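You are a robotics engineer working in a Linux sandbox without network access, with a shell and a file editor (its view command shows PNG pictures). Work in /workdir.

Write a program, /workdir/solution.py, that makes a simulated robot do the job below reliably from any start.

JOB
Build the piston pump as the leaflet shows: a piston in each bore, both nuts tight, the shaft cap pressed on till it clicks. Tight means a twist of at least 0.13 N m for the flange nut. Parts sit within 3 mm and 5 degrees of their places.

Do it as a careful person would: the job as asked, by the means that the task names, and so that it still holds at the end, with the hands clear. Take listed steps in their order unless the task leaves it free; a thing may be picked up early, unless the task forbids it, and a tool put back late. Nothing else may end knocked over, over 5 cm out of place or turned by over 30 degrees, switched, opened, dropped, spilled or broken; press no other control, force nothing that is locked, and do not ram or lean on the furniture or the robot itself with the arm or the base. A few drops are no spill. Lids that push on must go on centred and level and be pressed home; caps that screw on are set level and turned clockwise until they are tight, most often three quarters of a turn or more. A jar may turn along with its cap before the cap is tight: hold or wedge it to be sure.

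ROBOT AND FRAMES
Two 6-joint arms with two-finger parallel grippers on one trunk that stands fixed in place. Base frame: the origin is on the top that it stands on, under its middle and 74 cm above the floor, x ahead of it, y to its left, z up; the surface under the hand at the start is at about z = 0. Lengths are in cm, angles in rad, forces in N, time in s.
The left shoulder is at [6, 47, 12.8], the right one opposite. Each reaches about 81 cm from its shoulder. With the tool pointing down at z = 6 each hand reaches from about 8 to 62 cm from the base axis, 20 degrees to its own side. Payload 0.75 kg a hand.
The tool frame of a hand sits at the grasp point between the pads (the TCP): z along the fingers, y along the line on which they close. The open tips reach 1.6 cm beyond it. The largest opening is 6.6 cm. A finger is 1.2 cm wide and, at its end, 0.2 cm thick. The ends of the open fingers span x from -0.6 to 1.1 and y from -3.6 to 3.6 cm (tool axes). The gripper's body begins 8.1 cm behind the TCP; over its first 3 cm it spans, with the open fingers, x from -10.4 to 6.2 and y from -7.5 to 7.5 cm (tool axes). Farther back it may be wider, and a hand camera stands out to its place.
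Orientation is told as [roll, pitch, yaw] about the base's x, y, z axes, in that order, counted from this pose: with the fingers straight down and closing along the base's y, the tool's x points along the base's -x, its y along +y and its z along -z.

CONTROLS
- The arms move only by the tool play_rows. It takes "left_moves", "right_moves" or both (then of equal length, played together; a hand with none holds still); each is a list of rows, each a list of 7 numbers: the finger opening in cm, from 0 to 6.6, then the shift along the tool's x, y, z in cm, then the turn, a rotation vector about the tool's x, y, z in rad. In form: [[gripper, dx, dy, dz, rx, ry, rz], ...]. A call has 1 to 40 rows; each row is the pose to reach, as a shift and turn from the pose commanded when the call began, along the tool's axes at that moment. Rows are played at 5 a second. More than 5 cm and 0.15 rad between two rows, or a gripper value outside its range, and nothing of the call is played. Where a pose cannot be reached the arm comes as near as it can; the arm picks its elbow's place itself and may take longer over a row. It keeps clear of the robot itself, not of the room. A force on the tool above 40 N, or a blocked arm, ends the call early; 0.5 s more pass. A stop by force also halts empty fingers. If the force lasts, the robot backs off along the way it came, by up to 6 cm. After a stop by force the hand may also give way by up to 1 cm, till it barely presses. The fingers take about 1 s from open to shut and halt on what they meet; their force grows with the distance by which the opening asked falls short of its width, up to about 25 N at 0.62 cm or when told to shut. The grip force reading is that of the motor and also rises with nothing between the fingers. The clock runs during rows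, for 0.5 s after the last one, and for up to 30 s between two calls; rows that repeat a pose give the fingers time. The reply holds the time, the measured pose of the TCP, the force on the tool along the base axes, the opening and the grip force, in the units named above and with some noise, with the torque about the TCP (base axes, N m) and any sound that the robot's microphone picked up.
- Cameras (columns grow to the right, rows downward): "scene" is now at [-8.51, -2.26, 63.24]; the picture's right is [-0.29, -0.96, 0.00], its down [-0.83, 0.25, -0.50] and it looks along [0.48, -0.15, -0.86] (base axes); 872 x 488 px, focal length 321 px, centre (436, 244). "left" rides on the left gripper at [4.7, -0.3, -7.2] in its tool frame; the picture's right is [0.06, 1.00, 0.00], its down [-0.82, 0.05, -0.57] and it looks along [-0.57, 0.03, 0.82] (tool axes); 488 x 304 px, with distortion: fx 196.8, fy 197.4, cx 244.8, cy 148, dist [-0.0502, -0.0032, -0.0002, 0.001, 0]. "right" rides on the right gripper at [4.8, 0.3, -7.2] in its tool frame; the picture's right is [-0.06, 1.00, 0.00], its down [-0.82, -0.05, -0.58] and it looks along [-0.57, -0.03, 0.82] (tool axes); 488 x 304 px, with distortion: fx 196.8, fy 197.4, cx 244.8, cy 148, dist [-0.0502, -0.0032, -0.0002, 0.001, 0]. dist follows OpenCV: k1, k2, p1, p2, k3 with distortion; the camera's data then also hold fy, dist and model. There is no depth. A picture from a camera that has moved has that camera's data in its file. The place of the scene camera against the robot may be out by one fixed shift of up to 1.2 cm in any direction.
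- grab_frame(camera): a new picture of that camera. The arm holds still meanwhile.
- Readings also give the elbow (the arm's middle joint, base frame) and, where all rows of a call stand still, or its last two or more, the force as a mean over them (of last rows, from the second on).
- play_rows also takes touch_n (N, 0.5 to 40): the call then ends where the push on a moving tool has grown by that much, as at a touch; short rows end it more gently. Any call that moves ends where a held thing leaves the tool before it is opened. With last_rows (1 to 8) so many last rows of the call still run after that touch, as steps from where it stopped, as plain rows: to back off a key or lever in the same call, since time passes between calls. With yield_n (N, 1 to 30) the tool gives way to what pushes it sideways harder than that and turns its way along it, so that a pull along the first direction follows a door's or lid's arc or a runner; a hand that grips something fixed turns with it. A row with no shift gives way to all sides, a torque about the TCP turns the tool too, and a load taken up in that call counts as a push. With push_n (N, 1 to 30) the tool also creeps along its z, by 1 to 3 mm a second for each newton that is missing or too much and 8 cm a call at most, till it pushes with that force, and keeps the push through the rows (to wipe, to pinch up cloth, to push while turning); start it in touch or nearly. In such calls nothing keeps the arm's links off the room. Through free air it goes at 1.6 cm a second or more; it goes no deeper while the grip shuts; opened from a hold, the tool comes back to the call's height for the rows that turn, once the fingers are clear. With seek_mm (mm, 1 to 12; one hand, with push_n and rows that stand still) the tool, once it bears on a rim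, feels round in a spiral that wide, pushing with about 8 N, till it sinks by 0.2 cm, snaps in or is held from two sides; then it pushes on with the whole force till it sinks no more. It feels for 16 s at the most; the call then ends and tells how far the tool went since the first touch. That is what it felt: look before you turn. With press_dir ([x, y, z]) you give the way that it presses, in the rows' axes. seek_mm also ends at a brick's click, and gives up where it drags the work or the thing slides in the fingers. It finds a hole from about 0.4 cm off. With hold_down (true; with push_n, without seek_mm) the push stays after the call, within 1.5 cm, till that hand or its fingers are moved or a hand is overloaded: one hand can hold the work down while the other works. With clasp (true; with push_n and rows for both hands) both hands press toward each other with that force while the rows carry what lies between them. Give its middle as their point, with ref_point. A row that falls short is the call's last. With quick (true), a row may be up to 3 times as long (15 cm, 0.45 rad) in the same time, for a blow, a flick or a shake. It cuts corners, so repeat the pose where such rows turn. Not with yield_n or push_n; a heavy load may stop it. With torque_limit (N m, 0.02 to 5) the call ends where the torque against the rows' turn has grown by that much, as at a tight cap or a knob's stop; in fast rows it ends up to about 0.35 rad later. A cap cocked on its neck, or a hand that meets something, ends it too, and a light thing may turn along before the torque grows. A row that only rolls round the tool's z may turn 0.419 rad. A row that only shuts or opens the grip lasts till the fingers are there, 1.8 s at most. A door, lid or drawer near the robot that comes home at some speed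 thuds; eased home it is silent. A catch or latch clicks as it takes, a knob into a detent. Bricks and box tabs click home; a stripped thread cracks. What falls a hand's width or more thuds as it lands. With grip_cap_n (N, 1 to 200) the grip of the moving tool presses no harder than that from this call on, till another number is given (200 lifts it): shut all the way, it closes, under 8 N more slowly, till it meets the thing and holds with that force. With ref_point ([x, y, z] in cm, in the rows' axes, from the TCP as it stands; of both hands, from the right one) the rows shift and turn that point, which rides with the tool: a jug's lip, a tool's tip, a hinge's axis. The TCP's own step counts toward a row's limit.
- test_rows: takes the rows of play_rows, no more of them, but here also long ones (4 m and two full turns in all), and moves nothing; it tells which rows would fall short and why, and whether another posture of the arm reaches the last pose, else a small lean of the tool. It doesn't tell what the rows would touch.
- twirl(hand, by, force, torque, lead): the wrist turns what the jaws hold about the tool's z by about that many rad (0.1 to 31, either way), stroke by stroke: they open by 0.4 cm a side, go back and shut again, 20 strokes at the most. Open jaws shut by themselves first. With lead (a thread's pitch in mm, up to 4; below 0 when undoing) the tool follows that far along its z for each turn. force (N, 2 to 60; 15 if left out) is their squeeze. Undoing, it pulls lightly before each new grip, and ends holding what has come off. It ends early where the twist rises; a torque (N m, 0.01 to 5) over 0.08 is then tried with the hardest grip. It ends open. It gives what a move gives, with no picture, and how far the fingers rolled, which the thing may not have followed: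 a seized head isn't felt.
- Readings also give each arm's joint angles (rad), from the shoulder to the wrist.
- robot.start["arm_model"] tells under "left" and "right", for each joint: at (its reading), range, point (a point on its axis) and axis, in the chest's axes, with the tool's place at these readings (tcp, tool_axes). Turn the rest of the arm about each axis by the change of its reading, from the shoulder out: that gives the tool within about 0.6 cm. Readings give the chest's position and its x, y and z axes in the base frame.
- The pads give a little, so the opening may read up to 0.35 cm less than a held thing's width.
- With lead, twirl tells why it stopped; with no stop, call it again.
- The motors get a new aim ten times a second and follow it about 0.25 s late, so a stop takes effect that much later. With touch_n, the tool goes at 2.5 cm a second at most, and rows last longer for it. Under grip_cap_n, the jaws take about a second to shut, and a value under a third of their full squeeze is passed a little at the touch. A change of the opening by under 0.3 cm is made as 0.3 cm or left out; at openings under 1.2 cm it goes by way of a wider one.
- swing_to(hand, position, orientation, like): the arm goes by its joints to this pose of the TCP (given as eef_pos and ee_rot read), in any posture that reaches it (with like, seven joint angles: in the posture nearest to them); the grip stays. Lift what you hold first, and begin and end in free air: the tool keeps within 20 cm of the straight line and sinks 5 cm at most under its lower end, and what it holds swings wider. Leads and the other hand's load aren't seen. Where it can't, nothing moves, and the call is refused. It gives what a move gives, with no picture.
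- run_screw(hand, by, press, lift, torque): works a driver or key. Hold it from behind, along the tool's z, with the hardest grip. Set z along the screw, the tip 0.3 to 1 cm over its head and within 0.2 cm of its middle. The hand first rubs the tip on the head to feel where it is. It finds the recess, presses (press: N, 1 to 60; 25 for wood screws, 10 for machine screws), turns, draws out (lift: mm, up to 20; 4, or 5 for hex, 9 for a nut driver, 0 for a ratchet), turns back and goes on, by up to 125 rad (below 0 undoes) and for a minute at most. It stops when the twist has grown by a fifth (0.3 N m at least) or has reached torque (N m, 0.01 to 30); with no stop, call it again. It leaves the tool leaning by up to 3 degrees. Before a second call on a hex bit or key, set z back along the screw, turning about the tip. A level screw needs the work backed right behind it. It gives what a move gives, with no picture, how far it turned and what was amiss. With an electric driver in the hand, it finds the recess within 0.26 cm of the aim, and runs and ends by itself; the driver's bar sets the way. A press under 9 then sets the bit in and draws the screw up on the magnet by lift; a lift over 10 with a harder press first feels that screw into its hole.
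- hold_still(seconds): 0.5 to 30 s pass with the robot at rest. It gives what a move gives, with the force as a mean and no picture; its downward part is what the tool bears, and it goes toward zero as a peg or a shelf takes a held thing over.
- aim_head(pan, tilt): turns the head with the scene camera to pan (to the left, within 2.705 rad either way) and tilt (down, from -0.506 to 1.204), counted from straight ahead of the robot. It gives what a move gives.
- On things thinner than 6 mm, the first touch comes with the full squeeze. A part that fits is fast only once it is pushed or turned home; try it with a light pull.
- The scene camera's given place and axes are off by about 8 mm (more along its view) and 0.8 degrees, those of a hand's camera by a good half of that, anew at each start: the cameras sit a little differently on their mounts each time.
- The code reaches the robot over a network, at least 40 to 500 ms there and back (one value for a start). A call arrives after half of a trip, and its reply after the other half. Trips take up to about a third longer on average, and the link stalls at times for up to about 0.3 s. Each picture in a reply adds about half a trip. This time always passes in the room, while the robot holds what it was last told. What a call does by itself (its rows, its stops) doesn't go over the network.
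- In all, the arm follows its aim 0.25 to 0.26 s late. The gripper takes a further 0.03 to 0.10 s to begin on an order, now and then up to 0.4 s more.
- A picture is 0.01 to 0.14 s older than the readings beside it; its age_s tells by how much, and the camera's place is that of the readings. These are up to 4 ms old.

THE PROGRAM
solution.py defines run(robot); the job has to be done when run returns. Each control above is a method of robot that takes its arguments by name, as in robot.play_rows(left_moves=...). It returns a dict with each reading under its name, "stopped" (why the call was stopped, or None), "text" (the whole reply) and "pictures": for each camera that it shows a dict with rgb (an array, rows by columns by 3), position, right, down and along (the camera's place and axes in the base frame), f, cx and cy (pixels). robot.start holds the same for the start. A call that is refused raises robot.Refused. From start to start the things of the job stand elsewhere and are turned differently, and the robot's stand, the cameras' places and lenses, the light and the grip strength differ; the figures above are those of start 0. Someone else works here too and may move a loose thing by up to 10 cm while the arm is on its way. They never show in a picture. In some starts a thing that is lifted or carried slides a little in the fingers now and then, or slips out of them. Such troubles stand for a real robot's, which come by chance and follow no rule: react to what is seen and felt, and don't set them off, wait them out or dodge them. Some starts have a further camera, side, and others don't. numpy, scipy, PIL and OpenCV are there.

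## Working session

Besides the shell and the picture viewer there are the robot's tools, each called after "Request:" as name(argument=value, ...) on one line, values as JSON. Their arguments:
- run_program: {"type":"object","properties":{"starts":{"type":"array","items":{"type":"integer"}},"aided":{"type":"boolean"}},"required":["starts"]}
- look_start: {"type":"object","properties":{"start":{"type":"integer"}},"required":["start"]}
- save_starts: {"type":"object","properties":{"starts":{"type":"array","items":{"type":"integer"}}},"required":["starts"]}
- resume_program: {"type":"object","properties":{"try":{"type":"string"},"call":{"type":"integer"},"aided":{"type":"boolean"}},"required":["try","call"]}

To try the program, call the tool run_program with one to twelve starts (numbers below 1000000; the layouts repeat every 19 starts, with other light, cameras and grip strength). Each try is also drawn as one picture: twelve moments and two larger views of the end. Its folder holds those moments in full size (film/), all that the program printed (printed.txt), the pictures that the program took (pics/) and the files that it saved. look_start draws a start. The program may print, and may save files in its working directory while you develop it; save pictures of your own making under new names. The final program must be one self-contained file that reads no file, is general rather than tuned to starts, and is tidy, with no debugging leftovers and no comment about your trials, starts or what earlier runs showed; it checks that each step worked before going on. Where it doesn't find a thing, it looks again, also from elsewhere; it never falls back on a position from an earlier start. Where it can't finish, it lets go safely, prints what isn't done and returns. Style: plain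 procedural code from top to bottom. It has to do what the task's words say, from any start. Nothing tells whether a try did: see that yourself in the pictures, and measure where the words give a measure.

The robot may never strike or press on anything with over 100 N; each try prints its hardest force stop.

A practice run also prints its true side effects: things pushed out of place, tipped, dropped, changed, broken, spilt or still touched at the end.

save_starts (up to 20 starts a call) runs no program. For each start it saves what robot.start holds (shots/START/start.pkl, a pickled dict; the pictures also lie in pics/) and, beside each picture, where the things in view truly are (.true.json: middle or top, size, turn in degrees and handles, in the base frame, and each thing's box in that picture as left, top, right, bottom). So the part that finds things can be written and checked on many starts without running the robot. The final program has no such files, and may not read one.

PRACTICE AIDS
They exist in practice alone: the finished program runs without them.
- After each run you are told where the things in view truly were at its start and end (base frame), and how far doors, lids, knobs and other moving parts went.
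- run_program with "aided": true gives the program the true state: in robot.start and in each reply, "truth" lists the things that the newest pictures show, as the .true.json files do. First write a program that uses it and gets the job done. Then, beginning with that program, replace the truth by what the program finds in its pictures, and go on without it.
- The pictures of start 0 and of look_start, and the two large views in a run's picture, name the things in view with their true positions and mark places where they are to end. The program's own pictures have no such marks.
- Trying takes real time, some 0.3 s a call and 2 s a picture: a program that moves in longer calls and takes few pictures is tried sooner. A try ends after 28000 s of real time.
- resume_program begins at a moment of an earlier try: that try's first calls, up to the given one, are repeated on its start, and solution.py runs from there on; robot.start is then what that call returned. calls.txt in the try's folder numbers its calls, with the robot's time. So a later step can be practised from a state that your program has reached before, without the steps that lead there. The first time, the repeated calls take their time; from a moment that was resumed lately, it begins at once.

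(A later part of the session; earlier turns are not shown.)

```bash
cd /workdir/dev; cat src/f_search.py src/g_work.py
```

```text
# ---------------------------------------------------------------- looking round

# Places to look from: distance from the shoulder, and angle toward the middle.
LOOKOUTS = ((24, 15), (24, 55), (24, 90), (40, 62), (42, 38), (42, 14))
MORE_LOOKOUTS = ((38, 85), (30, 115), (30, -20), (52, 55), (54, 25))
HIGH = 36


def lookout(hand, distance, degrees, height=HIGH):
    shoulder = ARMS[hand]['shoulder']
    heading = -np.sign(shoulder[1]) * np.radians(degrees)
    position = (*shoulder[:2] + polar(min(distance, 42), heading), height)
    return tool_pose(position, heading, np.clip((distance - 30) / 45, 0, 0.55))


def look_at(point, height, other_hand=False):
    """Takes a picture of a place from above, as a rule with the nearer hand."""
    hand = sorted(HANDS, key=lambda hand: range_from(hand, point))[other_hand]
    degrees = -np.sign(ARMS[hand]['shoulder'][1]) * np.degrees(bearing_from(hand, point))
    distance = range_from(hand, point)
    travel(hand, lookout(hand, max(20, distance - 4 - 0.25 * max(0, distance - 34)), np.clip(degrees, -130, 130), height))
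    return look(hand)


def views_round(point):
    """Pictures of a place and its surroundings, and then of all the table."""
    for offset in ((0, 0), (9, 0), (-9, 0), (0, 12), (0, -12)) if point is not None else ():
        yield look_at(point + (*offset, 0), 27)
    for hand in sorted(HANDS, key=lambda hand: hand != STATE['busy']):
        for place in MORE_LOOKOUTS + LOOKOUTS:
            travel(hand, lookout(hand, *place))
            yield look(hand)


def fallen_guesses(view, name, resting):
    """Where on the table a part may lie that rests in this way, judged by the edges that it shows from above."""
    eye = moved(inv(resting), np.array([0, 0, 50]))
    edges = edges_of(name, eye)
    edges = edges[~hidden(edges[:, :3], eye, np.array(pieces_of(shape_of(name), 'solid')), 0.08, -0.01)]
    edges = np.c_[moved(resting, edges[:, :3]), edges[:, 3:] @ resting[:3, :3].T][::1 + len(edges) // 45]
    busy = cv2.blur((norm(view['fields'][0], axis=2) > 0.5).astype(np.float32), (15, 15))[::2, ::2] > 0.15
    points = on_plane(view, 2 * np.argwhere(busy)[:, ::-1], 0.6)
    eye = pose_of(view['camera'])[:3, 3]
    points = points[in_work_area(points) & (norm(points - eye, axis=1) < 55)]
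    points = points[~hidden(points + (0, 0, 0.7), eye, obstacles()[1:], 0, 0)] if len(points) else points
    turns = np.arange(0, TURN, TURN / 28) if is_lying(resting) else [0]
    spots = np.array([(x, y, 0, yaw) for x, y, _ in points for yaw in turns]).reshape(-1, 4)
    scores = np.concatenate([[]] + [agreement(view, edges, spots[k:k + 8000], 1.0) for k in range(0, len(spots), 8000)])
    guesses = []
    while len(guesses) < 12 and scores.max(initial=0) > 0.2:
        spot = spots[scores.argmax()]
        scores[norm(spots[:, :2] - spot[:2], axis=1) < 2] = 0
        flips = (0, np.pi) if is_lying(resting) else np.arange(0, TURN / part_of(name).symmetry, 0.2)
        guesses += [upright(*spot[:3], spot[3] + flip) @ resting for flip in flips]
    return guesses


def enter_fallen(name, pose):
    """Enters a part that lies on the table or on something low."""
    place_body(name, None, pose, np.full(6, 1e-3))
    loosen(name, (0.5, 0.5, 0.15, 0.03, 0.03, 0.12), inv(pose) @ upright(*moved(pose, np.array([0, 0, part_of(name).height / 2]))))


def hunt(view, name):
    """Looks for a part that has fallen, and makes sure of it from close by."""
    resting = [np.eye(4)] if kind_of(name) not in LYING else [LYING[kind_of(name)][0]]
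    results = []
    for pose in [guess for rest in resting for guess in fallen_guesses(view, name, rest)]:
        enter_fallen(name, pose)
        found = best_fit(view, name)
        if found['merit'] > 0.45 and found['share'] > 0.6:
            results.append((found['merit'], camera_of(view) @ found['pose']))
        drop_body(name)
    if not results:
        return False
    enter_fallen(name, max(results, key=lambda result: result[0])[1])
    view = look_at(pose_of(name)[:3, 3], 16)
    survey(view)
    if not fit(view, name, 0.5):
        drop_body(name)
    return name in BODIES


def try_place(view, name, parent, pose, doubt):
    """Enters a part at a place if the picture clearly shows it there."""
    if parent in BODIES:
        place_body(name, parent, pose, doubt)
        if visible_edges(view, name)[1] < 0.3 or not fit(view, name, 0.58):
            drop_body(name)
    return name in BODIES


def rack_of(name):
    return next((rack for rack, parts in RACKS.items() if name in parts), None)


def find(name):
    """Finds a thing that is missing: one that was not seen yet, was moved, or has fallen."""
    rack, tried = rack_of(name), []
    for view in views_round(STATE['last_seen'].get(name)):
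        leads = survey(view)
        for lead in leads if name not in BODIES and (name in STATE['stock'] and rack not in BODIES or name == 'base') else ():
            if all(norm(lead - other) > 6 for other in tried):
                tried.append(lead)
                view = look_at(lead, 30)
                survey(view)
        if name in BODIES:
            return
        if rack in BODIES and try_place(view, name, rack, frame(RACKS[rack][name]), IN_RACK * np.array([2, 2, 2, 4, 4, 4])):
            STATE['stock'].add(name)
            return
        if rack and (rack in BODIES or name not in STATE['stock']) and hunt(view, name):
            STATE['stock'].discard(name)
            return
    raise Stuck(f'the {name} was not found')


def look_round():
    """Finds the base, the racks, the loose parts and the leaflet."""
    views, leads = [], []
    for hand in HANDS:
        fit(view_of(hand, STATE['robot'].start['pictures'][hand]), hand + ' fingers')
        start = pose_of(hand)
        rising = [within_reach(hand, raised(start, height)) for height in np.linspace(0, max(1, HIGH - start[2, 3]), 6)[1:]]
        follow(hand, timed(hand, through([ARMS[hand]['q'], *rising, motor_angles(hand, lookout(hand, 26, 0))]), 3.0))
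        get_in_step(hand)
    for hand in HANDS:
        for place in LOOKOUTS:
            follow(hand, timed(hand, through([ARMS[hand]['q'], motor_angles(hand, lookout(hand, *place))]), 3.0))
            views.append(look(hand))
            leads += survey(views[-1])
        follow(hand, timed(hand, through([ARMS[hand]['q'], motor_angles(hand, lookout(hand, 26, 0))]), 3.0))
    if 'base' not in BODIES:
        find('base')
        views.append(look_at(pose_of('base')[:3, 3], 30))
    face_base(views)
    find_leaflet(views)
    for lead in leads:
        if not set(PAINTED) <= set(BODIES) and not near_known(lead, PAINTED, 12):
            survey(look_at(lead, 30))


# ---------------------------------------------------------------- taking and putting

IN_GRIP = np.array([0.05, 0.03, 0.06, 0.012, 0.03, 0.015])
SLIPPED = np.array([0.3, 0.03, 0.5, 0.02, 0.2, 0.06])
IN_PLACE = np.array([0.05, 0.05, 0.03, 0.008, 0.008, 0.03])
ASKEW = np.array([0.25, 0.25, 0.4, 0.08, 0.08, 0.1])
PLAY = {'shaft': (0.5, 0.5, 1, 2.5, 2.5, 1), 'piston': (1.5, 1.5, 2, 8, 8, 0.1), 'nut': (1, 1, 2, 3, 3, 3)}
TIGHT_FITS = ('collar', 'piston', 'shaft', 'bearing', 'cap')
# A place for a part: what carries it, its pose on that, and the height over it at which it meets the first rim.
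Seat = namedtuple('Seat', 'carrier pose gate')


def resting_pose(name):
    pose = pose_of(name)
    return pose if lean_of(pose) > 0.12 else levelled(pose)


def seat_pose(seat):
    return levelled(pose_of(seat.carrier)) @ seat.pose


def off_seat(name, seat):
    return inv(seat.pose) @ relative(name, seat.carrier)[0]


def on_pump(name):
    return name in BODIES and BODIES[name]['parent'] in ('base', 'barrel')


def refit_round(view, seat):
    """Fits what carries a seat, and on the pump also the parts that guide the next ones."""
    if seat.carrier in RACKS:
        track(view, seat.carrier, NUDGED)
    else:
        for name in ['base'] + [name for name in ('retainer', 'barrel', 'shaft', 'housing') if on_pump(name)]:
            fit(view, name, 0.5)


def loosen_pump():
    for name in filter(on_pump, ('retainer', 'barrel', 'shaft')):
        loosen(name, IN_PLACE * (0.5, 0.5, 0, 0.5, 0.5, 2 if name == 'retainer' else 0.5))


def check_place(hand, name):
    """Makes sure that a part still stands where it was seen."""
    view, parent = look(hand), BODIES[name]['parent']
    fit(view, hand + ' fingers')
    if parent in RACKS and visible_edges(view, parent)[1] > 0.2 and not track(view, parent, NUDGED):
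        raise Mishap(parent)
    if not track(view, name, NUDGED * (0.4 if parent else 1)):
        raise Mishap(name)


def check_hold(name, share, seat=None):
    """Sees how a part sits in the fingers, and where it is against its seat."""
    view = look(BODIES[name]['parent'])
    pads = inv(BODIES[name]['pose']) @ frame(TIP - (0, 0, part_of(name).depth))
    loosen(name, IN_GRIP * share, pads)
    seen = track(view, name, SLIPPED, pads)
    if seat:
        refit_round(view, seat)
    return seen


def take(name, hand, grip):
    arm, part = ARMS[hand], part_of(name)

    def above(height):
        return raised(resting_pose(name) @ grip, height)
    clear = 1.3 if is_lying(pose_of(name)) else part.height - part.pinch + part.depth
    arm['opening'] = part.opening
    travel(hand, above(max(clear + 3.2, SAFE_HEIGHT - moved(above(0), TIP)[2])))
    check_place(hand, name)
    use_trim(hand, 'take', BODIES[name]['parent'] or name)
    dive(hand, above(clear + 1.0), TIP)
    check_place(hand, name)
    line_up(hand, above(0.08), TIP, 0.11, max(2.2, clear + 1))
    set_grip(hand, 0)
    if abs(arm['width'] + 0.1 - part.width) > 0.3:
        raise Mishap(name)
    held = inv(pose_of(hand)) @ pose_of(name)
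    place_body(name, hand, frame((0, -moved(held, np.array([0, 0, part.pinch]))[1], 0)) @ held, np.zeros(6))
    arm['held'] = name
    STATE['stock'].discard(name)
    slide(hand, raised(pose_of(hand), 4.0), 1.0)
    check_hold(name, 1)


def aim(name, seat, height):
    """The tool's pose that holds a part this high over its seat, in line with what guides it there."""
    pose = raised(seat_pose(seat), height)
    if seat.carrier == 'barrel' and on_pump('shaft'):
        shaft = pose_of('shaft')
        pose[:2, 3] = (shaft[:3, 3] + shaft[:3, 2] * min(10.8, pose[2, 3] - shaft[2, 3]))[:2]
    elif seat.carrier == 'barrel' and kind_of(name) == 'piston':
        holes = moved(pose_of('retainer'), np.array([(*polar(BORE_CIRCLE, k * TURN / 7), 0.4) for k in range(7)]))
        pose[:2, 3] += 0.7 * (holes[norm(holes - pose[:3, 3], axis=1).argmin()] - pose[:3, 3])[:2]
    return pose @ inv(BODIES[name]['pose'])


def foot_of(name):
    return BODIES[name]['pose'][:3, 3]


def retainer_tilt(name):
    """The retainer rocks on its collar under the lightest touch, so its tilt tells when a piston bears on it."""
    view, cov = look(BODIES[name]['parent']), STATE['cov'].copy()
    x, y = relative(name, 'retainer')[0][:2, 3]
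    pivot = upright(yaw=np.arctan2(y, x)) @ upright(1.49)
    loosen('retainer', (0.04, 0.04, 0.005, 0.02, 0.1, 0.03), pivot)
    found = best_fit(view, 'retainer')
    STATE['cov'] = cov
    if found['merit'] < 0.4:
        return 1.0
    return twist(inv(relative('retainer', view['camera'])[0] @ pivot) @ found['pose'] @ pivot)[4]


def stand_piston(name, seat):
    """Sets a piston's foot into the mouth of its hole. The arm's own creep does the last millimetres."""
    hand, goal = BODIES[name]['parent'], aim(name, seat, 0)
    outward = np.array([*polar(0.2, bearing_from(hand, goal[:3, 3])), 1])
    line_up(hand, frame(0.3 * outward) @ goal, foot_of(name), 0.055)
    for _ in range(10):
        height = -miss(hand, goal, foot_of(name))[2]
        if height < -0.06 or height < 0.14 and retainer_tilt(name) > 0.03:
            break
        wait(np.clip((height - 0.1) * 20, 1, 4))


def insert(name, seat):
    """Lines a part up over the first rim on its way, dives through it and goes on down to the seat."""
    hand = BODIES[name]['parent']
    overshoot = 3.2 if kind_of(name) in TIGHT_FITS and seat.carrier == 'barrel' else 1.2
    for attempt in range(4):
        offset = frame((*polar(0.09 * np.sqrt(attempt), 2.4 * attempt), 0))
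        line_up(hand, offset @ aim(name, seat, seat.gate + 0.3), foot_of(name), 0.07 if seat.gate else 0.3)
        dive(hand, offset @ aim(name, seat, max(seat.gate - 0.6, 0.05)), foot_of(name), learn=False)
        if off_seat(name, seat)[2, 3] > 0.2:
            push_down(hand, aim(name, seat, 0.1), foot_of(name), overshoot)
        check_hold(name, 0.5)
        if off_seat(name, seat)[2, 3] < 0.35 and lean_of(off_seat(name, seat)) < 0.15:
            return
        slide(hand, aim(name, seat, seat.gate + 0.8), 1.0)
        if not ARMS[hand]['in step']:
            get_in_step(hand)
        loosen_pump()
        check_hold(name, 1, seat)
    raise Stuck(f'the {name} does not go on')


def let_go(hand, opening, rise):
    ARMS[hand]['held'] = None
    set_grip(hand, opening)
    slide(hand, raised(pose_of(hand), rise), 1.0)


def headroom(name, seat):
    """How high over its seat a part has to come in: the housing passes over the whole shaft."""
    return 12.4 if name == 'housing' and seat.carrier else seat.gate


def put(name, seat):
    hand, entry = BODIES[name]['parent'], headroom(name, seat)
    travel(hand, aim(name, seat, entry + 3.0))
    check_hold(name, 0.25, seat)
    use_trim(hand, 'put', kind_of(name), seat.carrier)
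    dive(hand, aim(name, seat, entry + 0.9), foot_of(name))
    check_hold(name, 0 if kind_of(name) == 'piston' else 0.25, seat)
    if entry > seat.gate:
        lower(hand, aim(name, seat, seat.gate + 1.0), 0.6)
        check_hold(name, 0.25, seat)
    if kind_of(name) == 'piston' and seat.gate < 0.5:
        stand_piston(name, seat)
    else:
        insert(name, seat)
    doubt = IN_PLACE * PLAY.get(kind_of(name), 1) if seat.carrier else (0.3, 0.3, 0.02, 0.002, 0.002, 0.05)
    place_body(name, seat.carrier, seat.pose, doubt)
    part = part_of(name)
    let_go(hand, part.opening, max(3.0, part.height - part.pinch + 3, entry + 1.5 if seat.gate > 4.5 else 0))
    loosen_pump()
    view = look(hand)
    if seat.carrier:
        fit(view, 'base' if on_pump(name) else seat.carrier, 0.5)
    if not track(view, name, ASKEW):
        raise Mishap(name)
    refit_round(view, seat)


def carry(name, seat):
    """Takes a part to a seat with one hand, if one can reach both. Tells whether it could."""
    cost, hand, grip, goal = plan_move(name, resting_pose(name), seat_pose(seat), headroom(name, seat) + 2.6)
    if cost < np.inf:
        take(name, hand, grip)
        put(name, seat._replace(pose=inv(levelled(pose_of(seat.carrier))) @ goal))
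    return cost < np.inf


def free_spots(name):
    """Places on the table with room round them, those that are nearest to both arms first."""
    solids = obstacles([name])[1:]
    spots = [spot for spot in grid(np.arange(14, 51, 4), np.arange(-32, 33, 4), (0,))
             if clearance(spot + grid((-4, 0, 4), (-4, 0, 4), (1, 5)), solids) > 2]
    return [upright(*spot) for spot in sorted(spots, key=lambda spot: max(range_from(hand, spot) for hand in HANDS))]


def hand_over(name, seat):
    """Sets a part down on the table, at the place from which it is taken on to its seat most easily."""
    ways = []
    for spot in free_spots(name)[:40]:
        cost = plan_move(name, spot, seat_pose(seat), headroom(name, seat) + 2.6)[0]
        cost += plan_move(name, resting_pose(name), spot, 2.6)[0] if cost < np.inf else 0
        ways += [(cost, spot)] if cost < np.inf else []
        if len(ways) == 6:
            break
    if not ways:
        raise Stuck(f'the {name} is out of reach')
    carry(name, Seat(None, min(ways, key=lambda way: way[0])[1], 0))


def recover(name):
    """Gets the hand clear after a mishap, and forgets the thing that it happened to."""
    hand = STATE['busy']
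    lose(name)
    let_go(hand, max(ARMS[hand]['opening'], min(OPEN, ARMS[hand]['width'] + 1.2)), 4.0)
    loosen_pump()


def is_seated(name, seat):
    off = off_seat(name, seat)
    return on_pump(name) and norm(off[:2, 3]) < 0.4 and off[2, 3] < 0.3 and lean_of(off) < (0.25 if kind_of(name) == 'piston' else 0.09)


def install(name, seat):
    """Brings a part to its seat, from wherever it is or gets to."""
    for _ in range(10):
        try:
            if name not in BODIES:
                find(name)
            if is_seated(name, seat):
                return
            if is_lying(pose_of(name)):
                rack = rack_of(name)
                if rack not in BODIES or not carry(name, Seat(rack, frame(RACKS[rack][name]), 1.8 if rack == 'piston rack' else 2.8)):
                    raise Stuck(f'the {name} lies out of reach')
            elif not carry(name, seat):
                hand_over(name, seat)
        except Mishap as mishap:
            recover(mishap.args[0])
    raise Stuck(f'the {name} does not stay in place')
```

```bash
cd /workdir/dev; cat src/h_special.py src/i_main.py; cat harness.py; cat pw.py mk.sh res.py tr.sh; cat lib.py redo.py
```

```text
# ---------------------------------------------------------------- pistons, nuts and cap

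PISTON_HOME = 1.1
THREAD = 0.9
STROKE = TURN / 6
DROP_PER_STROKE = 0.025
TIGHT = 0.21
ROLL = np.eye(6)[5]


def easiest(choices, rise, opening, without):
    """Of several lists of tool poses, the one that is easiest for one of the hands, with that hand."""
    solids, points = obstacles(without), hull_points(opening)
    costs = [(max(awkwardness(hand, tool, rise, points, solids) for tool in tools) + 4 * lean_of(tools[0] @ POINTING_DOWN)
              + 0.5 * (hand != STATE['busy']), hand, tools) for hand in HANDS for tools in choices]
    cost, hand, tools = min(costs, key=lambda choice: choice[0])
    if cost == np.inf:
        raise Stuck(f'the {without[0]} is out of reach')
    return hand, tools


def top_of(name):
    return moved(pose_of(name), np.array([0, 0, part_of(name).height]))


def press(names, level, check):
    """Presses one or two parts down with the fingertips until their tops are at this level over the base."""
    tops = np.array([top_of(name) for name in names])
    across = tops[-1] - tops[0]
    headings = np.arctan2(across[1], across[0]) + TURN / 4 + np.arange(0, TURN, TURN / (2 if len(names) == 2 else 16))
    opening = max(0.3, norm(across) - 0.25)
    hand, (tool,) = easiest([[tool_pose(tops.mean(0) + (0, 0, 0.3), heading, tilt) @ frame(-TIP)] for heading in headings
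                             for tilt in TILTS], 3.0, opening, names)
    tips = TIP + (0.4 * (lean_of(tool @ POINTING_DOWN) > 0.1), 0, 0.1)

    def over(points, height):
        pose = tool.copy()
        pose[:3, 3] = (*points.mean(0)[:2], points[:, 2].max() + height) - tool[:3, :3] @ tips
        return pose
    ARMS[hand]['opening'] = opening
    travel(hand, over(tops, 3.2))
    use_trim(hand, 'press', kind_of(names[0]))
    dive(hand, over(tops, 1.2), tips)
    check(look(hand))
    line_up(hand, over(np.array([top_of(name) for name in names]), 0.4), tips, 0.1)
    homes = np.array([moved(levelled(pose_of(name)), np.zeros(3)) if kind_of(name) == 'piston' else top_of(name) for name in names])
    homes[:, 2] = pose_of('base')[2, 3] + level
    left = push_down(hand, over(homes, 0), tips, 3.4)
    slide(hand, raised(pose_of(hand), 3.0), 1.0)
    loosen_pump()
    return left


def bore(number, height):
    return upright(*polar(BORE_CIRCLE, number * TURN / 7), height)


def check_bores(view, pistons):
    """Sees how high each of these pistons stands in its bore."""
    refit_round(view, Seat('barrel', None, 0))
    for name, number in pistons.items():
        results = []
        for height in (PISTON_HOME, 2.0, 3.0, 4.0, 5.05):
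            doubt = IN_PLACE * (1, 1, 8, 1, 1, 0.1) if height < 4.5 else IN_PLACE * PLAY['piston']
            place_body(name, 'barrel', bore(number, height), doubt)
            results.append((best_fit(view, name)['merit'], height, doubt))
        _, height, doubt = max(results, key=lambda result: result[0])
        place_body(name, 'barrel', bore(number, height), doubt)
        if not fit(view, name, 0.48):
            raise Mishap(name)


def fit_pistons(numbers):
    """The pistons are a push fit, and the loose retainer tips if one is pushed into it alone. So the first two are
    stood on opposite holes and pressed in together; they then hold the retainer for the others."""
    pistons = {f'piston {number + 1}': number for number in numbers}
    height = 5.1 if len(numbers) == 2 else 2.9
    for _ in range(5):
        for name, number in pistons.items():
            if not on_pump(name):
                install(name, Seat('barrel', bore(number, height), 5.4 - height))
        try:
            press(list(pistons), 4.6 + PISTON_HOME + 4.7, lambda view: check_bores(view, pistons))
            check_bores(look(STATE['busy']), pistons)
        except Mishap as mishap:
            recover(mishap.args[0])
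            continue
        if all(BODIES[name]['pose'][2, 3] < PISTON_HOME + 0.3 for name in pistons):
            return
    raise Stuck('a piston does not go home')


def is_tight(hand, end):
    """Turns on in small steps until the twist stays high, or the nut's corners begin to force the jaws apart."""
    arm, twists, width = ARMS[hand], [0, 0], part_of('nut').width
    while arm['command'][5] < end + 0.3:
        reply = send(hand, [arm['command'] + 0.03 * ROLL] * 2)
        twists.append(abs(np.dot(reply[hand + '_wrist_torque'], pose_of(hand)[:3, 2])))
        width = min(width, arm['width'])
        if min(twists[-3:]) > TIGHT or arm['width'] > width + 0.045:
            return np.mean(twists[-3:]) > 0.16
        if len(twists) > 6 and np.mean(twists[-4:]) < 0.09:
            break
    return False


def run_nut(name, hand, first, angle):
    """Screws the gripped nut down by rolling the wrist to and fro, and tells whether it got tight."""
    arm, tips = ARMS[hand], TIP * (0, 0, 1)
    lag = np.array([0, 0, -0.2])

    def stroke_start():
        q = motor_angles(hand, frame(lag) @ raised(pose_of('base') @ first, BODIES[name]['pose'][2, 3]))
        return q + (leads(hand, q)[1] + arm['trim']['angles']) * (1 - ROLL)
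    start = stroke_start()
    send(hand, [start + angle * ROLL])
    for _ in range(45):
        low = BODIES[name]['pose'][2, 3] < 5.4
        angles = np.linspace(angle, STROKE, 2 + int((STROKE - angle) / (0.1 if low else 0.22)))[1:]
        reply = send(hand, [start + turned * ROLL for turned in angles], torque_limit=0.13)
        if reply['stopped'] and is_tight(hand, start[5] + STROKE):
            return True
        if reply['stopped'] or abs(arm['width'] + 0.05 - part_of(name).width) > 0.2:
            return False
        BODIES[name]['pose'][2, 3] = max(5.2, BODIES[name]['pose'][2, 3] - DROP_PER_STROKE)
        lag = np.clip(lag + 0.4 * miss(hand, raised(pose_of('base') @ first, BODIES[name]['pose'][2, 3]), tips), -0.7, 0.7)
        end, start, angle = arm['command'], stroke_start(), 0
        send(hand, [end, start + STROKE * ROLL, start, start, start], [2.6] * 6)
    return False


def check_nut(hand, name):
    view = look(hand)
    refit_round(view, Seat('base', None, 0))
    loosen(name, (0.03, 0.03, 0.03, 0.005, 0.005, 0.25))
    if not track(view, name, (0.05, 0.05, 0.4, 0.02, 0.02, 0.2)):
        raise Mishap(name)


def tighten(name, side):
    """The fingers have room for a sixth of a turn only, facing the housing and leaning a little away from it."""
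    first = tool_pose((side * STUD, 0, 0.4), np.pi * (side > 0), 0.08) @ frame(-TIP * (0, 0, 1), (0, 0, -STROKE / 2))

    def above(height, angle):
        return raised(pose_of('base') @ first, BODIES[name]['pose'][2, 3] + height) @ upright(yaw=angle)
    hand, _ = easiest([[above(0, 0), above(0, STROKE)]], 4.0, 2.6, [name])
    ARMS[hand]['opening'] = 2.8
    travel(hand, above(4.0, STROKE / 2))
    check_nut(hand, name)
    angle = (-yaw_of(BODIES[name]['pose']) + 0.08) % STROKE - 0.08
    use_trim(hand, 'turn', name)
    dive(hand, above(1.8, angle), TIP)
    line_up(hand, above(0.05, angle), TIP, 0.12)
    set_grip(hand, 0)
    tight = run_nut(name, hand, first, angle)
    BODIES[name]['pose'] = upright(side * STUD, 0, BODIES[name]['pose'][2, 3], yaw_of(relative(hand, 'base')[0]) + STROKE / 2)
    let_go(hand, 2.8, 3.5)
    check_nut(hand, name)
    return tight and BODIES[name]['pose'][2, 3] < 5.6


def fit_nut(name, side):
    for _ in range(6):
        if not on_pump(name):
            install(name, Seat('base', upright(side * STUD, 0, 5.2 + THREAD), 7.0 - 5.2 - THREAD))
        try:
            if tighten(name, side):
                return
        except Mishap as mishap:
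            recover(mishap.args[0])
    raise Stuck(f'{name} does not get tight')


def fit_cap():
    clicks = STATE['clicks']
    install('cap', Seat('barrel', upright(z=10.5), 1.3))
    for _ in range(3):
        if STATE['clicks'] > clicks:
            return
        press(['cap'], 16.0, lambda view: track(view, 'cap', ASKEW))
    if STATE['clicks'] == clicks:
        raise Stuck('the cap does not click')


# ---------------------------------------------------------------- the job

def nearer_stud():
    """The side of the base whose stud is nearer to the nuts."""
    return 1 if 'nut 1' not in BODIES or relative('nut 1', 'base')[0][0, 3] > 0 else -1


def fit_nuts():
    side = nearer_stud()
    fit_nut('nut 1', side)
    fit_nut('nut 2', -side)


STEPS = [
    ('valve plate', install, 'valve plate', Seat('base', upright(z=4.0), 1.6)),
    ('barrel', install, 'barrel', Seat('base', upright(z=4.6), 1.0)),
    ('collar', install, 'collar', Seat('barrel', upright(z=4.0), 1.0)),
    ('retainer', install, 'retainer', Seat('barrel', upright(z=4.9), 0.5)),
    *[(f'piston in bore {numbers[0] + 1}', fit_pistons, numbers) for numbers in ((0, 3), (5,), (1,), (4,), (6,), (2,))],
    ('shaft', install, 'shaft', Seat('barrel', upright(z=1.0), 4.4)),
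    ('thrust plate', install, 'thrust plate', Seat('barrel', upright(z=5.85), 5.95)),
    ('bearing', install, 'bearing', Seat('barrel', upright(z=6.4), 5.4)),
    ('housing', install, 'housing', Seat('base', upright(z=4.0), 7.0)),
    ('nuts', fit_nuts),
    ('cap', fit_cap),
]


def clear_hands():
    """Sets down what is still held and takes both hands away from the work."""
    for hand, arm in ARMS.items():
        if arm['held']:
            name = arm['held']
            slide(hand, raised(pose_of(hand), 4.0), 1.0)
            solids, points = obstacles([name]), hull_points(part_of(name).opening)
            goals = [spot @ upright(yaw=yaw) for spot in free_spots(name)[:40] for yaw in np.arange(0, TURN, 0.5)]
            goal = min(goals, key=lambda goal: awkwardness(hand, goal @ inv(BODIES[name]['pose']), 3.0, points, solids))
            put(name, Seat(None, goal, 0))
    if STATE['busy']:
        park(STATE['busy'])


def run(robot):
    begin(robot)
    done = 0
    try:
        look_round()
        for _, action, *arguments in STEPS:
            action(*arguments)
            done += 1
    except (Stuck, robot.Refused) as trouble:
        print(f'Stopped, because {trouble}. Not done:', ', '.join(step[0] for step in STEPS[done:]))
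    try:
        clear_hands()
    except (Stuck, Mishap, robot.Refused) as trouble:
        print('The hands could not be cleared:', trouble)


# ---- dev harness
import pickle as _pk, time as _time, traceback as _tb, types as _ty
np.set_printoptions(precision=2,suppress=True,linewidth=220)
_LOG=[]; _OFFSET=[0]; _OUT=[]; _V=[1]; _VIEW=[]; _CK={}; _EV=[]
def _N(): return len(_LOG)-1+_OFFSET[0]
def _p(*a): _OUT.append(' '.join(str(x) for x in a))
def _ev(*a): _p('!!',*a); _EV.append('%d '%_N()+' '.join(str(x) for x in a))
def _wrap(robot):
    w=_ty.SimpleNamespace(start=robot.start,Refused=robot.Refused); _LOG.append(('start',{},robot.start))
    def mk(n):
        def f(**kw):
            _flush()
            try: r=getattr(robot,n)(**kw)
            except robot.Refused as e:
                _LOG.append((n,kw,str(e))); _ev('REFUSED',n,e); raise
            _LOG.append((n,kw,r)); STATE['reply']=r if 't' in r else STATE.get('reply')
            if r.get('stopped'): (_p if 'torque' in r['stopped'] else _ev)('STOPPED',_N(),r['stopped'][:90])
            for l in r.get('text','').split('\n'):
                if any(k in l for k in ('ound','heard','short','could not','click')): _ev('TEXT',l[:100])
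            return r
        return f
    for n in('play_rows','test_rows','grab_frame','twirl','swing_to','hold_still','aim_head'): setattr(w,n,mk(n))
    return w
def _dump(): return _pk.dumps((ARMS,BODIES,{k:v for k,v in STATE.items() if k not in('robot','views','reply')}))
def _t(): return (STATE.get('reply') or {}).get('t')
def ck(tag):
    _CK[tag]=(_N(),_dump()); _p('== checkpoint',tag,'call',_N(),'t',_t(),'cpu %.0f'%_time.process_time())
def restore(robot,blob):
    a,b,s=_pk.loads(blob); ARMS.update(a); BODIES.update(b); STATE.update(s); STATE['robot']=robot
    for k,v in dict(clicks=0,last_seen={},stock={n for n in BODIES if BODIES[n]['parent'] in RACKS}).items(): STATE.setdefault(k,v)
    for h,a in ARMS.items():
        a.setdefault('in step',True)
        q=joints_for(h,read_tool(robot.start,h))
        if np.abs(q-a['q']).max()>0.012: _ev('DESYNC',h,q-a['q']); a['command']=a['command']+q-a['q']; a['q']=q; a['in step']=False
def _step(k,label,action):
    def w(*args):
        _p('STEP',k,label); STATE['label']=label
        try: action(*args)
        except Exception as e: _ev('FAIL',label,repr(e),[(f.name,f.lineno) for f in _tb.extract_tb(e.__traceback__) if f.name[0]!='_' and f.name not in('f','run','main','w')][-5:]); ck('fail'); raise
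        ck('s%d'%k)
    return w
STEPS[:]=[(s[0],_step(k,s[0],s[1]),*s[2:]) for k,s in enumerate(STEPS)]
def steps(first=0,last=99):
    for label,action,*args in STEPS[first:last+1]: action(*args)
whole=run
def run(robot):
    try: main(_wrap(robot)); _ev('END OK')
    except Exception as e: _ev('EXC',STATE.get('label'),repr(e),[(f.name,f.lineno) for f in _tb.extract_tb(e.__traceback__) if f.name[0]!='_' and f.name not in('f','run','main','w')][-5:])
    finally:
        _flush(); ck('end'); _pk.dump(_LOG,open('log.pkl','wb')); _pk.dump(_CK,open('ck.pkl','wb')); open('trace.txt','w').write('\n'.join(_OUT)+'\n')
        print('\n'.join(e[:230] for e in _EV[-7:]))
def _debug():
    g=globals()
    def hook(name,after=None,before=None):
        fn=g[name]
        def w(*a,**k):
            pre=before(*a,**k) if before else None
            r=fn(*a,**k)
            if after: after(r,pre,*a,**k)
            return r
        g[name]=w
    def rad(hand,goal,pt): return (about_z(bearing_from(hand,goal[:3,3])).T@-miss(hand,goal,pt)*10).round(1)
    def bf(f,p0,view,name,search=None):
        if 'pose' in f: _p('    fit %-12s %.2f/%.2f'%(name,f['merit'],f['share']),twist(inv(p0)@f['pose']))
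        if _VIEW and _VIEW[0] is view: _VIEW[2].append(name)
    hook('best_fit',bf,lambda view,name,search=None:relative(name,view['camera'])[0])
    hook('dive',lambda r,_,hand,goal,pt,*a,**k:_p('    dive',_N(),rad(hand,goal,pt),'rot',(twist(goal@inv(pose_of(hand)))[3:]*1e3).round(0),'n',ARMS[hand]['trim']['dives'],'trim',(ARMS[hand]['trim']['angles']*1e3).round(0)))
    def lk(v,_,hand): _VIEW[:]=[v,_N(),[]]; _p('  look',_N(),hand)
    hook('look',lk)
    hook('set_grip',lambda r,_,hand,o:_p('  grip',_N(),o,'-> width',r[hand+'_width'],'force',r[hand+'_grasp_force']))
    hook('travel',lambda r,_,hand,tool:_p('  travel',_N(),hand,tool[:3,3],'miss',miss(hand,tool,TIP),'t',_t()))
    hook('lower',lambda r,_,hand,goal,s:_p('    lower',_N(),pose_of(hand)[:3,3],'lag',rad(hand,goal,TIP),r[hand+'_force']))
    hook('push_down',lambda r,_,hand,goal,pt,o:_p('  pushed',_N(),'left %.2f'%r,rad(hand,goal,pt)))
    hook('take',None,lambda name,hand,grip:_p('TAKE',name,hand,'tilt %.2f'%np.arccos(-grip[2,2]),pose_of(name)[:3,3]))
    hook('put',lambda r,_,name,seat:_p('  rests',name,twist(off_seat(name,seat))),lambda name,seat:_p('PUT',name,seat.carrier,twist(seat.pose)))
    hook('check_hold',lambda r,_,name,*a:_p('  hold',r,twist(POINTING_DOWN@BODIES[name]['pose'])))
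    hook('retainer_tilt',lambda r,_,name:_p('    tilt %.3f'%r))
    hook('press',lambda r,_,*a:_p('  pressed %.2f'%r),lambda names,*a:_p('PRESS',names))
    hook('check_bores',lambda r,_,view,ps:_p('  bores',[twist(BODIES[n]['pose']) for n in ps],twist(BODIES['retainer']['pose'])))
    hook('check_nut',lambda r,_,hand,name:_p('  nut',twist(BODIES[name]['pose'])))
    hook('recover',None,lambda name:(_ev('MISHAP',name,[f.name for f in _tb.extract_tb(__import__('sys').exc_info()[2]) if f.name not in('w','f')][-3:],pose_of(name)[:3,3] if name in BODIES else ''),ck('mishap%d'%_N())))
    hook('look_round',lambda *a:(_p('  SURVEY',[(n,twist(pose_of(n))[[0,1,5]]) for n in (*LANDMARKS,'leaflet') if n in BODIES]),ck('survey')))
    hook('lose',None,lambda name:_p('  LOSE',name))
    hook('find',lambda r,_,name:_ev('FOUND',name,BODIES[name]['parent'],twist(pose_of(name))))
    hook('hand_over',None,lambda name,seat:_p('HAND OVER',name))
    hook('tighten',lambda r,_,*a:_p('  TIGHT',r))
    def sd(r,_,hand,cmds,openings=(),**o):
        import sys
        if sys._getframe(2).f_code.co_name in('run_nut','is_tight') and not len(openings): _p('    S',_N(),pose_of(hand)[:3,3],'q6 %.3f'%ARMS[hand]['q'][5],((ARMS[hand]['command']-ARMS[hand]['q'])*1000).round().astype(int),r[hand+'_wrist_torque'][2],r[hand+'_force'],r[hand+'_width'],r['t'])
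    hook('send',sd)
def _flush():
    if _V and _VIEW:
        view,n,names=_VIEW; _VIEW.clear(); S=2
        im=cv2.resize(np.clip(view['image'],0,255).astype(np.uint8),None,fx=S,fy=S,interpolation=cv2.INTER_CUBIC)[...,::-1].copy()
        col=((255,0,255),(0,255,255),(0,255,0),(0,0,255),(255,255,0))
        for k,nm in enumerate(dict.fromkeys(names)):
            if nm not in BODIES: continue
            e,_=visible_edges(view,nm)
            for u in project(view,moved(inv(pose_of(view['camera']))@pose_of(nm),e[:,:3])): cv2.circle(im,tuple(np.round(((u+.5)*S-.5)*16).astype(int).tolist()),12,col[k%5],-1,cv2.LINE_AA,4)
        cv2.imwrite('o%03d.jpg'%n,im,[1,88])
_debug()
def main(robot):
    whole(robot)
#!/bin/bash
cd /workdir/dev; cat src/*.py harness.py "$@" > ../solution.py; python3 -m py_compile ../solution.py
# usage: res.py RUNDIR tag probe.py  -> builds solution.py with the checkpoint embedded
import sys,pickle,base64,zlib,subprocess,glob
d=glob.glob(f'/workdir/runs/{sys.argv[1]}*')[0]; C=pickle.load(open(d+'/ck.pkl','rb'))
if sys.argv[2] not in C: print({k:v[0] for k,v in C.items()}); sys.exit()
n,b=C[sys.argv[2]]
open('/tmp/blob.py','w').write(f"import base64,zlib\nBLOB=zlib.decompress(base64.b64decode({base64.b64encode(zlib.compress(b))!r}))\n_OFFSET[0]={n}\n")
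subprocess.run(['/workdir/dev/mk.sh','/tmp/blob.py',sys.argv[3]]); print('try',d.split('/')[-1],'call',n)
#!/bin/bash
# tr.sh run first last [nofit]: trace lines between call numbers
python3 - "$@" <<'P'
import sys,re
run,a,b=sys.argv[1],int(sys.argv[2]),int(sys.argv[3]); n=0
for l in open('/workdir/runs/%s/trace.txt'%run):
    m=re.match(r'\s*(look|dive|lower|travel|grip|pushed|S|STOPPED) (\d+)',l)
    if m: n=int(m[2])
    if a<=n<=b and not(len(sys.argv)>4 and re.match(r'\s*fit (%s)'%('.' if sys.argv[4]=='all' else sys.argv[4]),l)): print(re.sub(r' +',' ',l.rstrip())[:150])
P
import glob,pickle,types,sys,time,json
exec(compile(''.join(open(f).read() for f in sorted(glob.glob('/workdir/dev/src/*.py'))),'src','exec'))
np.set_printoptions(precision=3,suppress=True,linewidth=220)
def overlay(view,names,S=3,col=((255,0,255),(0,255,255),(0,255,0),(0,0,255),(255,255,0))):
    im=cv2.resize(np.clip(view['image'],0,255).astype(np.uint8),None,fx=S,fy=S,interpolation=cv2.INTER_CUBIC)[...,::-1].copy()
    for k,n in enumerate(names):
        e,_=visible_edges(view,n)
        for u in project(view,moved(inv(pose_of(view['camera']))@pose_of(n),e[:,:3])): cv2.circle(im,tuple(np.round(((u+.5)*S-.5)*16).astype(int).tolist()),int(5*S+2),col[k%len(col)],-1,cv2.LINE_AA,4)
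    return im
def sheet(ims,cols,f):
    ims=ims+[0*ims[0]]*(-len(ims)%cols); cv2.imwrite(f,np.vstack([np.hstack(ims[k:k+cols]) for k in range(0,len(ims),cols)]))
def reset(start):
    ARMS.clear(); BODIES.clear(); STATE.clear(); begin(types.SimpleNamespace(start=start))
_S={}
def states(run):
    if run not in _S: _S.clear(); _S[run]=pickle.load(open('/workdir/runs/%s/states.pkl'%run,'rb'))
    return _S[run]
def st(run,n):
    hand,chain,blob,pic=states(run)[n]; a,b,s=pickle.loads(blob)
    for D,d in((ARMS,a),(BODIES,b),(STATE,s)): D.clear(); D.update(d)
    return view_of(hand,pic)
def crop(view,im,name,size=300,S=3,z=None):
    p=moved(inv(pose_of(view['camera']))@pose_of(name),np.array([0,0,part_of(name).height/2 if z is None else z])); u=(project(view,p)*S).astype(int)
    im=cv2.copyMakeBorder(im,size,size,size,size,0); u=np.clip(u,0,np.array(im.shape[1::-1])-2*size)+size
    return im[u[1]-size//2:u[1]+size//2,u[0]-size//2:u[0]+size//2].copy()
def label(im,t): cv2.putText(im,t,(3,14),0,0.45,(0,255,255),1); return im
def sup_overlay(view,name,pose,S=6,edges=None):
    e=visible_edges(view,name)[0] if edges is None else edges
    px,nm,_=linearised(view,e,pose); off,cl=nearest_edges(view,px,nm,1.5); w=cl*np.exp(-(off/0.9)**2)
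    im=cv2.resize(np.clip(view['image']*1.25,0,255).astype(np.uint8),None,fx=S,fy=S,interpolation=cv2.INTER_CUBIC)[...,::-1].copy()
    for u,x in zip(px,w): cv2.circle(im,tuple(np.round(((u+.5)*S-.5)*16).astype(int).tolist()),30,(255*(1-x),255*x,255*(1-x)),-1,cv2.LINE_AA,4)
    return im
"""redo.py SRC RUN: replays a whole run's log offline with the code it ran, and saves the state at each look."""
import sys,glob,pickle,types,os
src,run_=sys.argv[1:3]
exec(compile(''.join(open(f).read() for f in sorted(glob.glob('/workdir/dev/%s/*.py'%src))),'src','exec'))
L=pickle.load(open('/workdir/runs/%s/log.pkl'%run_,'rb')); pos=[0]; S={}
class Refused(Exception): pass
def mk(n):
    def f(**kw):
        pos[0]+=1; m,k,r=L[pos[0]]
        assert m==n,(pos,m,n)
        if isinstance(r,str): raise Refused(r)
        return r
    return f
robot=types.SimpleNamespace(start=L[0][2],Refused=Refused,**{n:mk(n) for n in('play_rows','grab_frame','swing_to','hold_still')})
_look=look
def look(hand):
    v=_look(hand); f=sys._getframe(1); chain=[]
    while f: chain.append((f.f_code.co_name,{k:x for k,x in f.f_locals.items() if k in('name','share','pistons','names')})); f=f.f_back
    S[pos[0]]=(hand,chain[:-1],pickle.dumps((ARMS,BODIES,{k:x for k,x in STATE.items() if k!='robot'})),L[pos[0]][2]['pictures'][hand])
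    return v
try: run(robot)
except Exception as e: print('diverged',pos,repr(e))
print(run_,pos,len(L),len(S)); pickle.dump(S,open('/workdir/runs/%s/states.pkl'%run_,'wb'))
```

```bash
cd /workdir; ls; ls runs | tail -15; ls runs/050_start10 | head -20; grep -n "STEP\|!!" runs/050_start10/trace.txt | cut -c1-200
```

```text
__pycache__
dev
pics
runs
shots
solution.py
start0
045_start0
046_start0
047_start0
048_start0
049_start0
050_start0
050_start1
050_start10
050_start2
050_start3
050_start4
050_start5
050_start7
050_start8
050_start9
calls.txt
ck.pkl
film
film.png
log.pkl
o006.jpg
o008.jpg
o010.jpg
o012.jpg
o014.jpg
o016.jpg
o019.jpg
o021.jpg
o023.jpg
o025.jpg
o027.jpg
o029.jpg
o032.jpg
o035.jpg
o037.jpg
87:STEP 0 valve plate
148:STEP 1 barrel
201:STEP 2 collar
256:STEP 3 retainer
312:STEP 4 piston in bore 1
488:STEP 5 piston in bore 6
579:STEP 6 piston in bore 2
672:STEP 7 piston in bore 5
764:STEP 8 piston in bore 7
857:STEP 9 piston in bore 3
952:STEP 10 shaft
1077:STEP 11 thrust plate
1315:STEP 12 bearing
1365:!! MISHAP bearing ['lower', 'follow', 'send'] [29.22  3.03 11.56]
1721:!! FAIL bearing Stuck('the bearing was not found') [('install', 1548), ('find', 1283)]
1724:!! END OK
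```

```bash
cd /workdir; sed -n 952,1076p runs/050_start10/trace.txt | sed 's/  */ /g' | cut -c1-140; ls pics shots | head -30
```

```text
STEP 10 shaft
TAKE shaft right tilt 0.45 [ 19.25 -34.52 1.2 ]
 travel 368 left [32. 47. 36.] miss [ 0.17 0.09 -0.15] t 591.9
 travel 369 right [ 19.32 -34.45 16.94] miss [-0.25 0.09 -0.16] t 594.8
 look 370 right
 fit right fingers 0.91/1.00 [-0. 0. 0. 0. -0. 0.]
 fit shaft rack 0.76/0.73 [-0. 0. 0.06 -0. -0. 0. ]
 fit shaft rack 0.76/0.73 [-0.01 0. 0.05 0. 0. -0. ]
 fit shaft 0.64/0.62 [-0.01 -0.03 -0.02 -0. 0. -0. ]
 fit shaft 0.65/0.62 [-0.08 0. -0.03 -0.01 -0. -0.05]
 dive 371 [ 0.2 0.1 -0.4] rot [-3. 1. -2.] n 3 trim [ 0. -3. 5. -1. -3. -2.]
 look 372 right
 fit right fingers 0.90/1.00 [-0. 0. 0. 0. -0. 0.]
 fit shaft rack 0.79/0.79 [-0.01 -0.03 0.04 -0. -0. 0. ]
 fit shaft rack 0.79/0.79 [-0. -0.03 0.04 -0. -0. 0. ]
 fit shaft 0.70/0.81 [ 0.01 0.01 0.01 0. -0. 0. ]
 fit shaft 0.69/0.81 [-0.09 0.06 -0.02 -0. -0. 0.07]
 dive 373 [ 0.5 1.3 -0.3] rot [-1. 2. -4.] n 4 trim [-3. -4. 4. 1. -2. -5.]
 dive 374 [-0.9 0.2 0.8] rot [-1. 1. -6.] n 5 trim [-2. -1. 4. -1. -3. -0.]
 grip 375 0 -> width 1.5 force 33.0
 look 377 right
 fit shaft 0.63/0.91 [ 0.08 -0.07 0.03 -0.01 -0.02 -0. ]
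 fit shaft 0.63/0.91 [ 0.07 -0.06 -0.01 -0.01 -0.02 -0. ]
 hold True [-4.47 0.03 -9.02 -0.63 0.15 -2.63]
PUT shaft barrel [-0. -0. 1. -0. -0. -1.8]
 travel 378 right [29.1 2.86 23.07] miss [ 0.13 -0.04 0.21] t 611.0
 look 379 right
 fit shaft 0.71/0.91 [-0.02 0.03 -0. 0. 0. 0. ]
 fit shaft 0.71/0.91 [-0.05 0.04 -0.02 0. 0. 0. ]
 fit base 0.73/0.22 [-0.02 -0.04 -0.01 -0. -0. -0. ]
 fit retainer 0.43/0.11 [-0.04 0.01 0.03 0. 0.01 0. ]
 hold True [-4.44 0.02 -9.03 -0.63 0.15 -2.63]
 dive 380 [-1.5 -0.5 -1.1] rot [ 4. 1. -0.] n 1 trim [-0. 4. -9. 3. 3. 1.]
 look 381 right
 fit shaft 0.69/0.91 [ 0.01 0. -0. 0. -0. 0. ]
 fit shaft 0.70/0.91 [ 0.01 0.01 -0.01 0. -0. 0. ]
 fit base 0.71/0.22 [ 0.03 -0. -0.01 0. -0. 0. ]
 fit retainer 0.43/0.16 [-0.07 0.03 0.04 0. 0. -0.03]
 hold True [-4.45 0.01 -9.03 -0.63 0.14 -2.63]
 dive 382 [ 0.9 -0.1 -0.9] rot [ 4. -3. -0.] n 2 trim [ 0. -0. -3. 2. -1. 1.]
 dive 383 [0.2 0.6 0.8] rot [ 0. -1. -2.] n 3 trim [-0. -1. -1. 1. -3. 2.]
 dive 384 [1.4 1. 6.2] rot [-9. 2. -2.] n 3 trim [-0. -1. -1. 1. -3. 2.]
 lower 385 [29.17 3.16 20.08] lag [3.6 0.7 8. ] [0.5, 0.6, 11.2]
 lower 386 [29.23 3.2 20.08] lag [ 4.4 0.3 12.9] [1.2, 6.9, 15.2]
 lower 387 [29.22 3.19 20.08] lag [ 4.4 0.4 17.7] [2.9, 6.4, 17.1]
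 lower 388 [29.25 3.24 20.07] lag [ 5.2 0.4 22.5] [0.8, 4.7, 16.5]
 lower 389 [29.28 3.29 20.05] lag [ 5.9 0.3 27.1] [1.9, 3.4, 19.8]
 lower 390 [29.29 3.36 19.99] lag [ 6.7 0.5 31.4] [0.8, 4.1, 21.4]
 lower 391 [29.25 3.16 19.9 ] lag [ 4.6 0.1 31.1] [0.9, 3.7, 22.0]
 lower 392 [29.24 3.13 19.86] lag [ 4.3 -0.1 31.6] [-1.7, -1.1, 18.8]
 pushed 392 left 4.12 [ 9.9 0.1 41.2]
 look 393 right
 fit shaft 0.55/0.91 [ 0.54 -0.31 0.07 -0.03 -0.05 -0. ]
 fit shaft 0.67/0.91 [ 0.63 -0.34 0.29 -0.04 -0.07 -0. ]
 hold True [-4.96 0.05 -8.45 -0.74 0.17 -2.61]
 look 395 right
 fit shaft 0.71/0.89 [-0.15 0.06 0.01 0.01 0.02 -0. ]
 fit shaft 0.71/0.89 [-0.16 0.06 0.01 0.01 0.02 -0. ]
 fit base 0.73/0.20 [-0.03 0.02 0.03 -0. -0. -0. ]
 fit retainer 0.49/0.13 [-0.11 0.01 -0.01 0. -0. -0.03]
 hold True [-4.82 0.06 -8.53 -0.71 0.17 -2.62]
 dive 396 [0.7 0. 0.2] rot [-5. -1. 4.] n 4 trim [ 0. -0. -3. 1. -1. 0.]
 dive 397 [0.1 0.3 3. ] rot [-2. 0. 0.] n 4 trim [ 0. -0. -3. 1. -1. 0.]
 lower 398 [29.13 3.07 19.49] lag [3.1 0.7 8. ] [1.6, 6.2, 13.4]
 lower 399 [29.14 3.14 19.49] lag [ 4. 0.9 12.9] [1.8, 4.9, 14.7]
 lower 400 [29.17 3.19 19.49] lag [ 4.6 0.8 17.7] [2.1, 6.5, 16.2]
 lower 401 [29.21 3.25 19.47] lag [ 5.5 0.7 22.4] [1.4, 6.4, 18.1]
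 lower 402 [29.25 3.29 19.47] lag [ 6.3 0.6 27.3] [1.5, 6.1, 20.3]
 lower 403 [29.2 3.22 19.44] lag [ 5.4 0.7 31.8] [2.3, 5.7, 22.3]
 pushed 403 left 3.98 [11. 0.9 39.8]
 look 404 right
 fit shaft 0.55/0.90 [ 0.34 -0.11 0.08 -0.01 -0.02 -0.08]
 fit shaft 0.66/0.90 [ 0.49 -0.19 0.2 -0. -0.01 0. ]
 hold True [-5.18 0.01 -8.09 -0.73 0.17 -2.61]
 look 406 right
 fit shaft 0.64/0.91 [-0.28 0.15 0.05 0.02 0.03 0. ]
 fit shaft 0.64/0.91 [-0.29 0.15 0.06 0.02 0.04 0. ]
 fit base 0.73/0.20 [ 0.02 -0.01 -0.03 -0. -0. -0. ]
 fit retainer 0.47/0.13 [-0.16 -0.02 -0.01 0.01 0. -0.06]
 hold True [-4.88 -0. -8.21 -0.68 0.15 -2.62]
 dive 407 [ 0.5 -1.6 0.1] rot [3. 3. 1.] n 5 trim [ 0. -1. -1. 2. -2. 0.]
 dive 408 [ 0.4 -0.2 0.2] rot [-1. -0. -0.] n 6 trim [ 1. -1. -0. 2. -2. 1.]
 dive 409 [1.6 0. 3.5] rot [-9. 4. -0.] n 6 trim [ 1. -1. -0. 2. -2. 1.]
 lower 410 [29.34 3.27 19.31] lag [ 1.2 -0.4 8. ] [1.7, 2.3, 8.2]
 lower 411 [29.44 3.47 19.21] lag [ 3.6 -0.3 12. ] [2.9, 7.1, 13.6]
 lower 412 [29.53 3.64 19.18] lag [ 5.8 -0.5 16.9] [6.0, 9.8, 16.3]
 lower 413 [29.53 3.66 19.16] lag [ 6.3 -0.4 21.7] [5.3, 11.0, 17.9]
 lower 414 [29.52 3.63 19.16] lag [ 6. -0.4 26.6] [4.4, 8.5, 18.5]
 lower 415 [29.56 3.79 19.09] lag [ 7.8 -0.1 30.8] [4.2, 7.9, 21.4]
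 lower 416 [29.61 3.66 19.09] lag [ 6.9 -1.1 32.3] [6.2, 12.4, 22.8]
 pushed 416 left 3.84 [13. -0.9 38.4]
 look 417 right
 fit shaft 0.34/0.96 [ 0.72 -0.32 0.03 -0.03 -0.07 0. ]
 fit shaft 0.59/0.96 [ 1.43 -0.66 0.13 -0.08 -0.19 -0. ]
 hold True [-6.19 -0.03 -7.33 -0.95 0.21 -2.55]
 look 419 right
 fit shaft 0.68/0.79 [ 0.01 -0.02 -0.02 -0. -0.01 -0.01]
 fit shaft 0.68/0.79 [ 0.01 -0.02 -0.02 -0.01 -0.01 -0. ]
 fit base 0.79/0.07 [-0.04 -0. 0.06 -0. -0. -0. ]
 hold True [-6.22 -0.01 -7.33 -0.96 0.21 -2.56]
 dive 420 [-0.1 2.5 -1.7] rot [-1. -1. -4.] n 7 trim [-1. -1. -2. 2. 1. 1.]
 dive 421 [ 0.1 1.8 -1.1] rot [-1. -4. -1.] n 8 trim [-1. -2. -3. 1. 1. 0.]
 dive 422 [-0.2 0.6 0.4] rot [-0. -2. 5.] n 9 trim [-2. -2. -2. 2. 0. -3.]
 dive 423 [-0.1 0.8 2.1] rot [-2. -1. 2.] n 9 trim [-2. -2. -2. 2. 0. -3.]
 lower 424 [29.15 2.88 18.49] lag [ 0.8 -0.3 0.6] [1.5, 2.8, 2.5]
 lower 425 [29.16 2.81 17.7 ] lag [ 0.6 -1. 0.5] [1.9, 1.0, 1.2]
 lower 426 [29.16 2.79 16.94] lag [ 0.6 -1.3 0.9] [2.7, 1.5, 1.4]
 lower 427 [29.09 2.79 16.65] lag [ 0.5 -1. 5.8] [-0.2, -0.9, 7.4]
 lower 428 [29.13 2.94 16.65] lag [ 2.5 -0.9 11.9] [-1.4, -3.0, 11.5]
 lower 429 [29.08 2.84 15.86] lag [ 1.4 -0.9 8.8] [0.5, -0.8, 5.6]
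 lower 430 [29.06 2.7 15.24] lag [ 1.3 -1.3 7.9] [0.5, 0.7, 9.5]
 pushed 430 left -0.08 [ 0.6 -0.4 -0.8]
 look 431 right
 fit shaft 0.60/0.63 [ 0.69 -0.35 -0.02 -0.04 -0.08 0.01]
 fit shaft 0.71/0.63 [ 0.86 -0.42 -0. -0.06 -0.11 -0. ]
 hold True [-6.95 0.01 -6.7 -1.13 0.25 -2.5 ]
 grip 432 2.8 -> width 2.81 force 0.1
 look 434 right
 fit base 0.83/0.06 [-0.03 0.05 0.02 0. -0. 0. ]
 fit shaft 0.79/0.53 [ 0.1 0.02 -0.04 -0.01 -0.04 -0.13]
 fit shaft 0.72/0.53 [-0.06 0.11 -0.16 -0.01 -0.04 0.12]
 fit base 0.78/0.06 [-0. 0.01 -0. 0. -0. 0. ]
 fit shaft 0.68/0.52 [ 0.1 -0.05 0.03 -0. -0.01 0.03]
 rests shaft [ 0.05 -0. -0.03 -0.01 -0.04 -0.04]
== checkpoint s10 call 434 t 708.7 cpu 40
pics:
a.png
b.png
m0.png
m1.png
m2.png
m3.png

shots:
0
1
10
11
12
13
14
15
16
17
18
2
3
4
5
6
7
8
9
```

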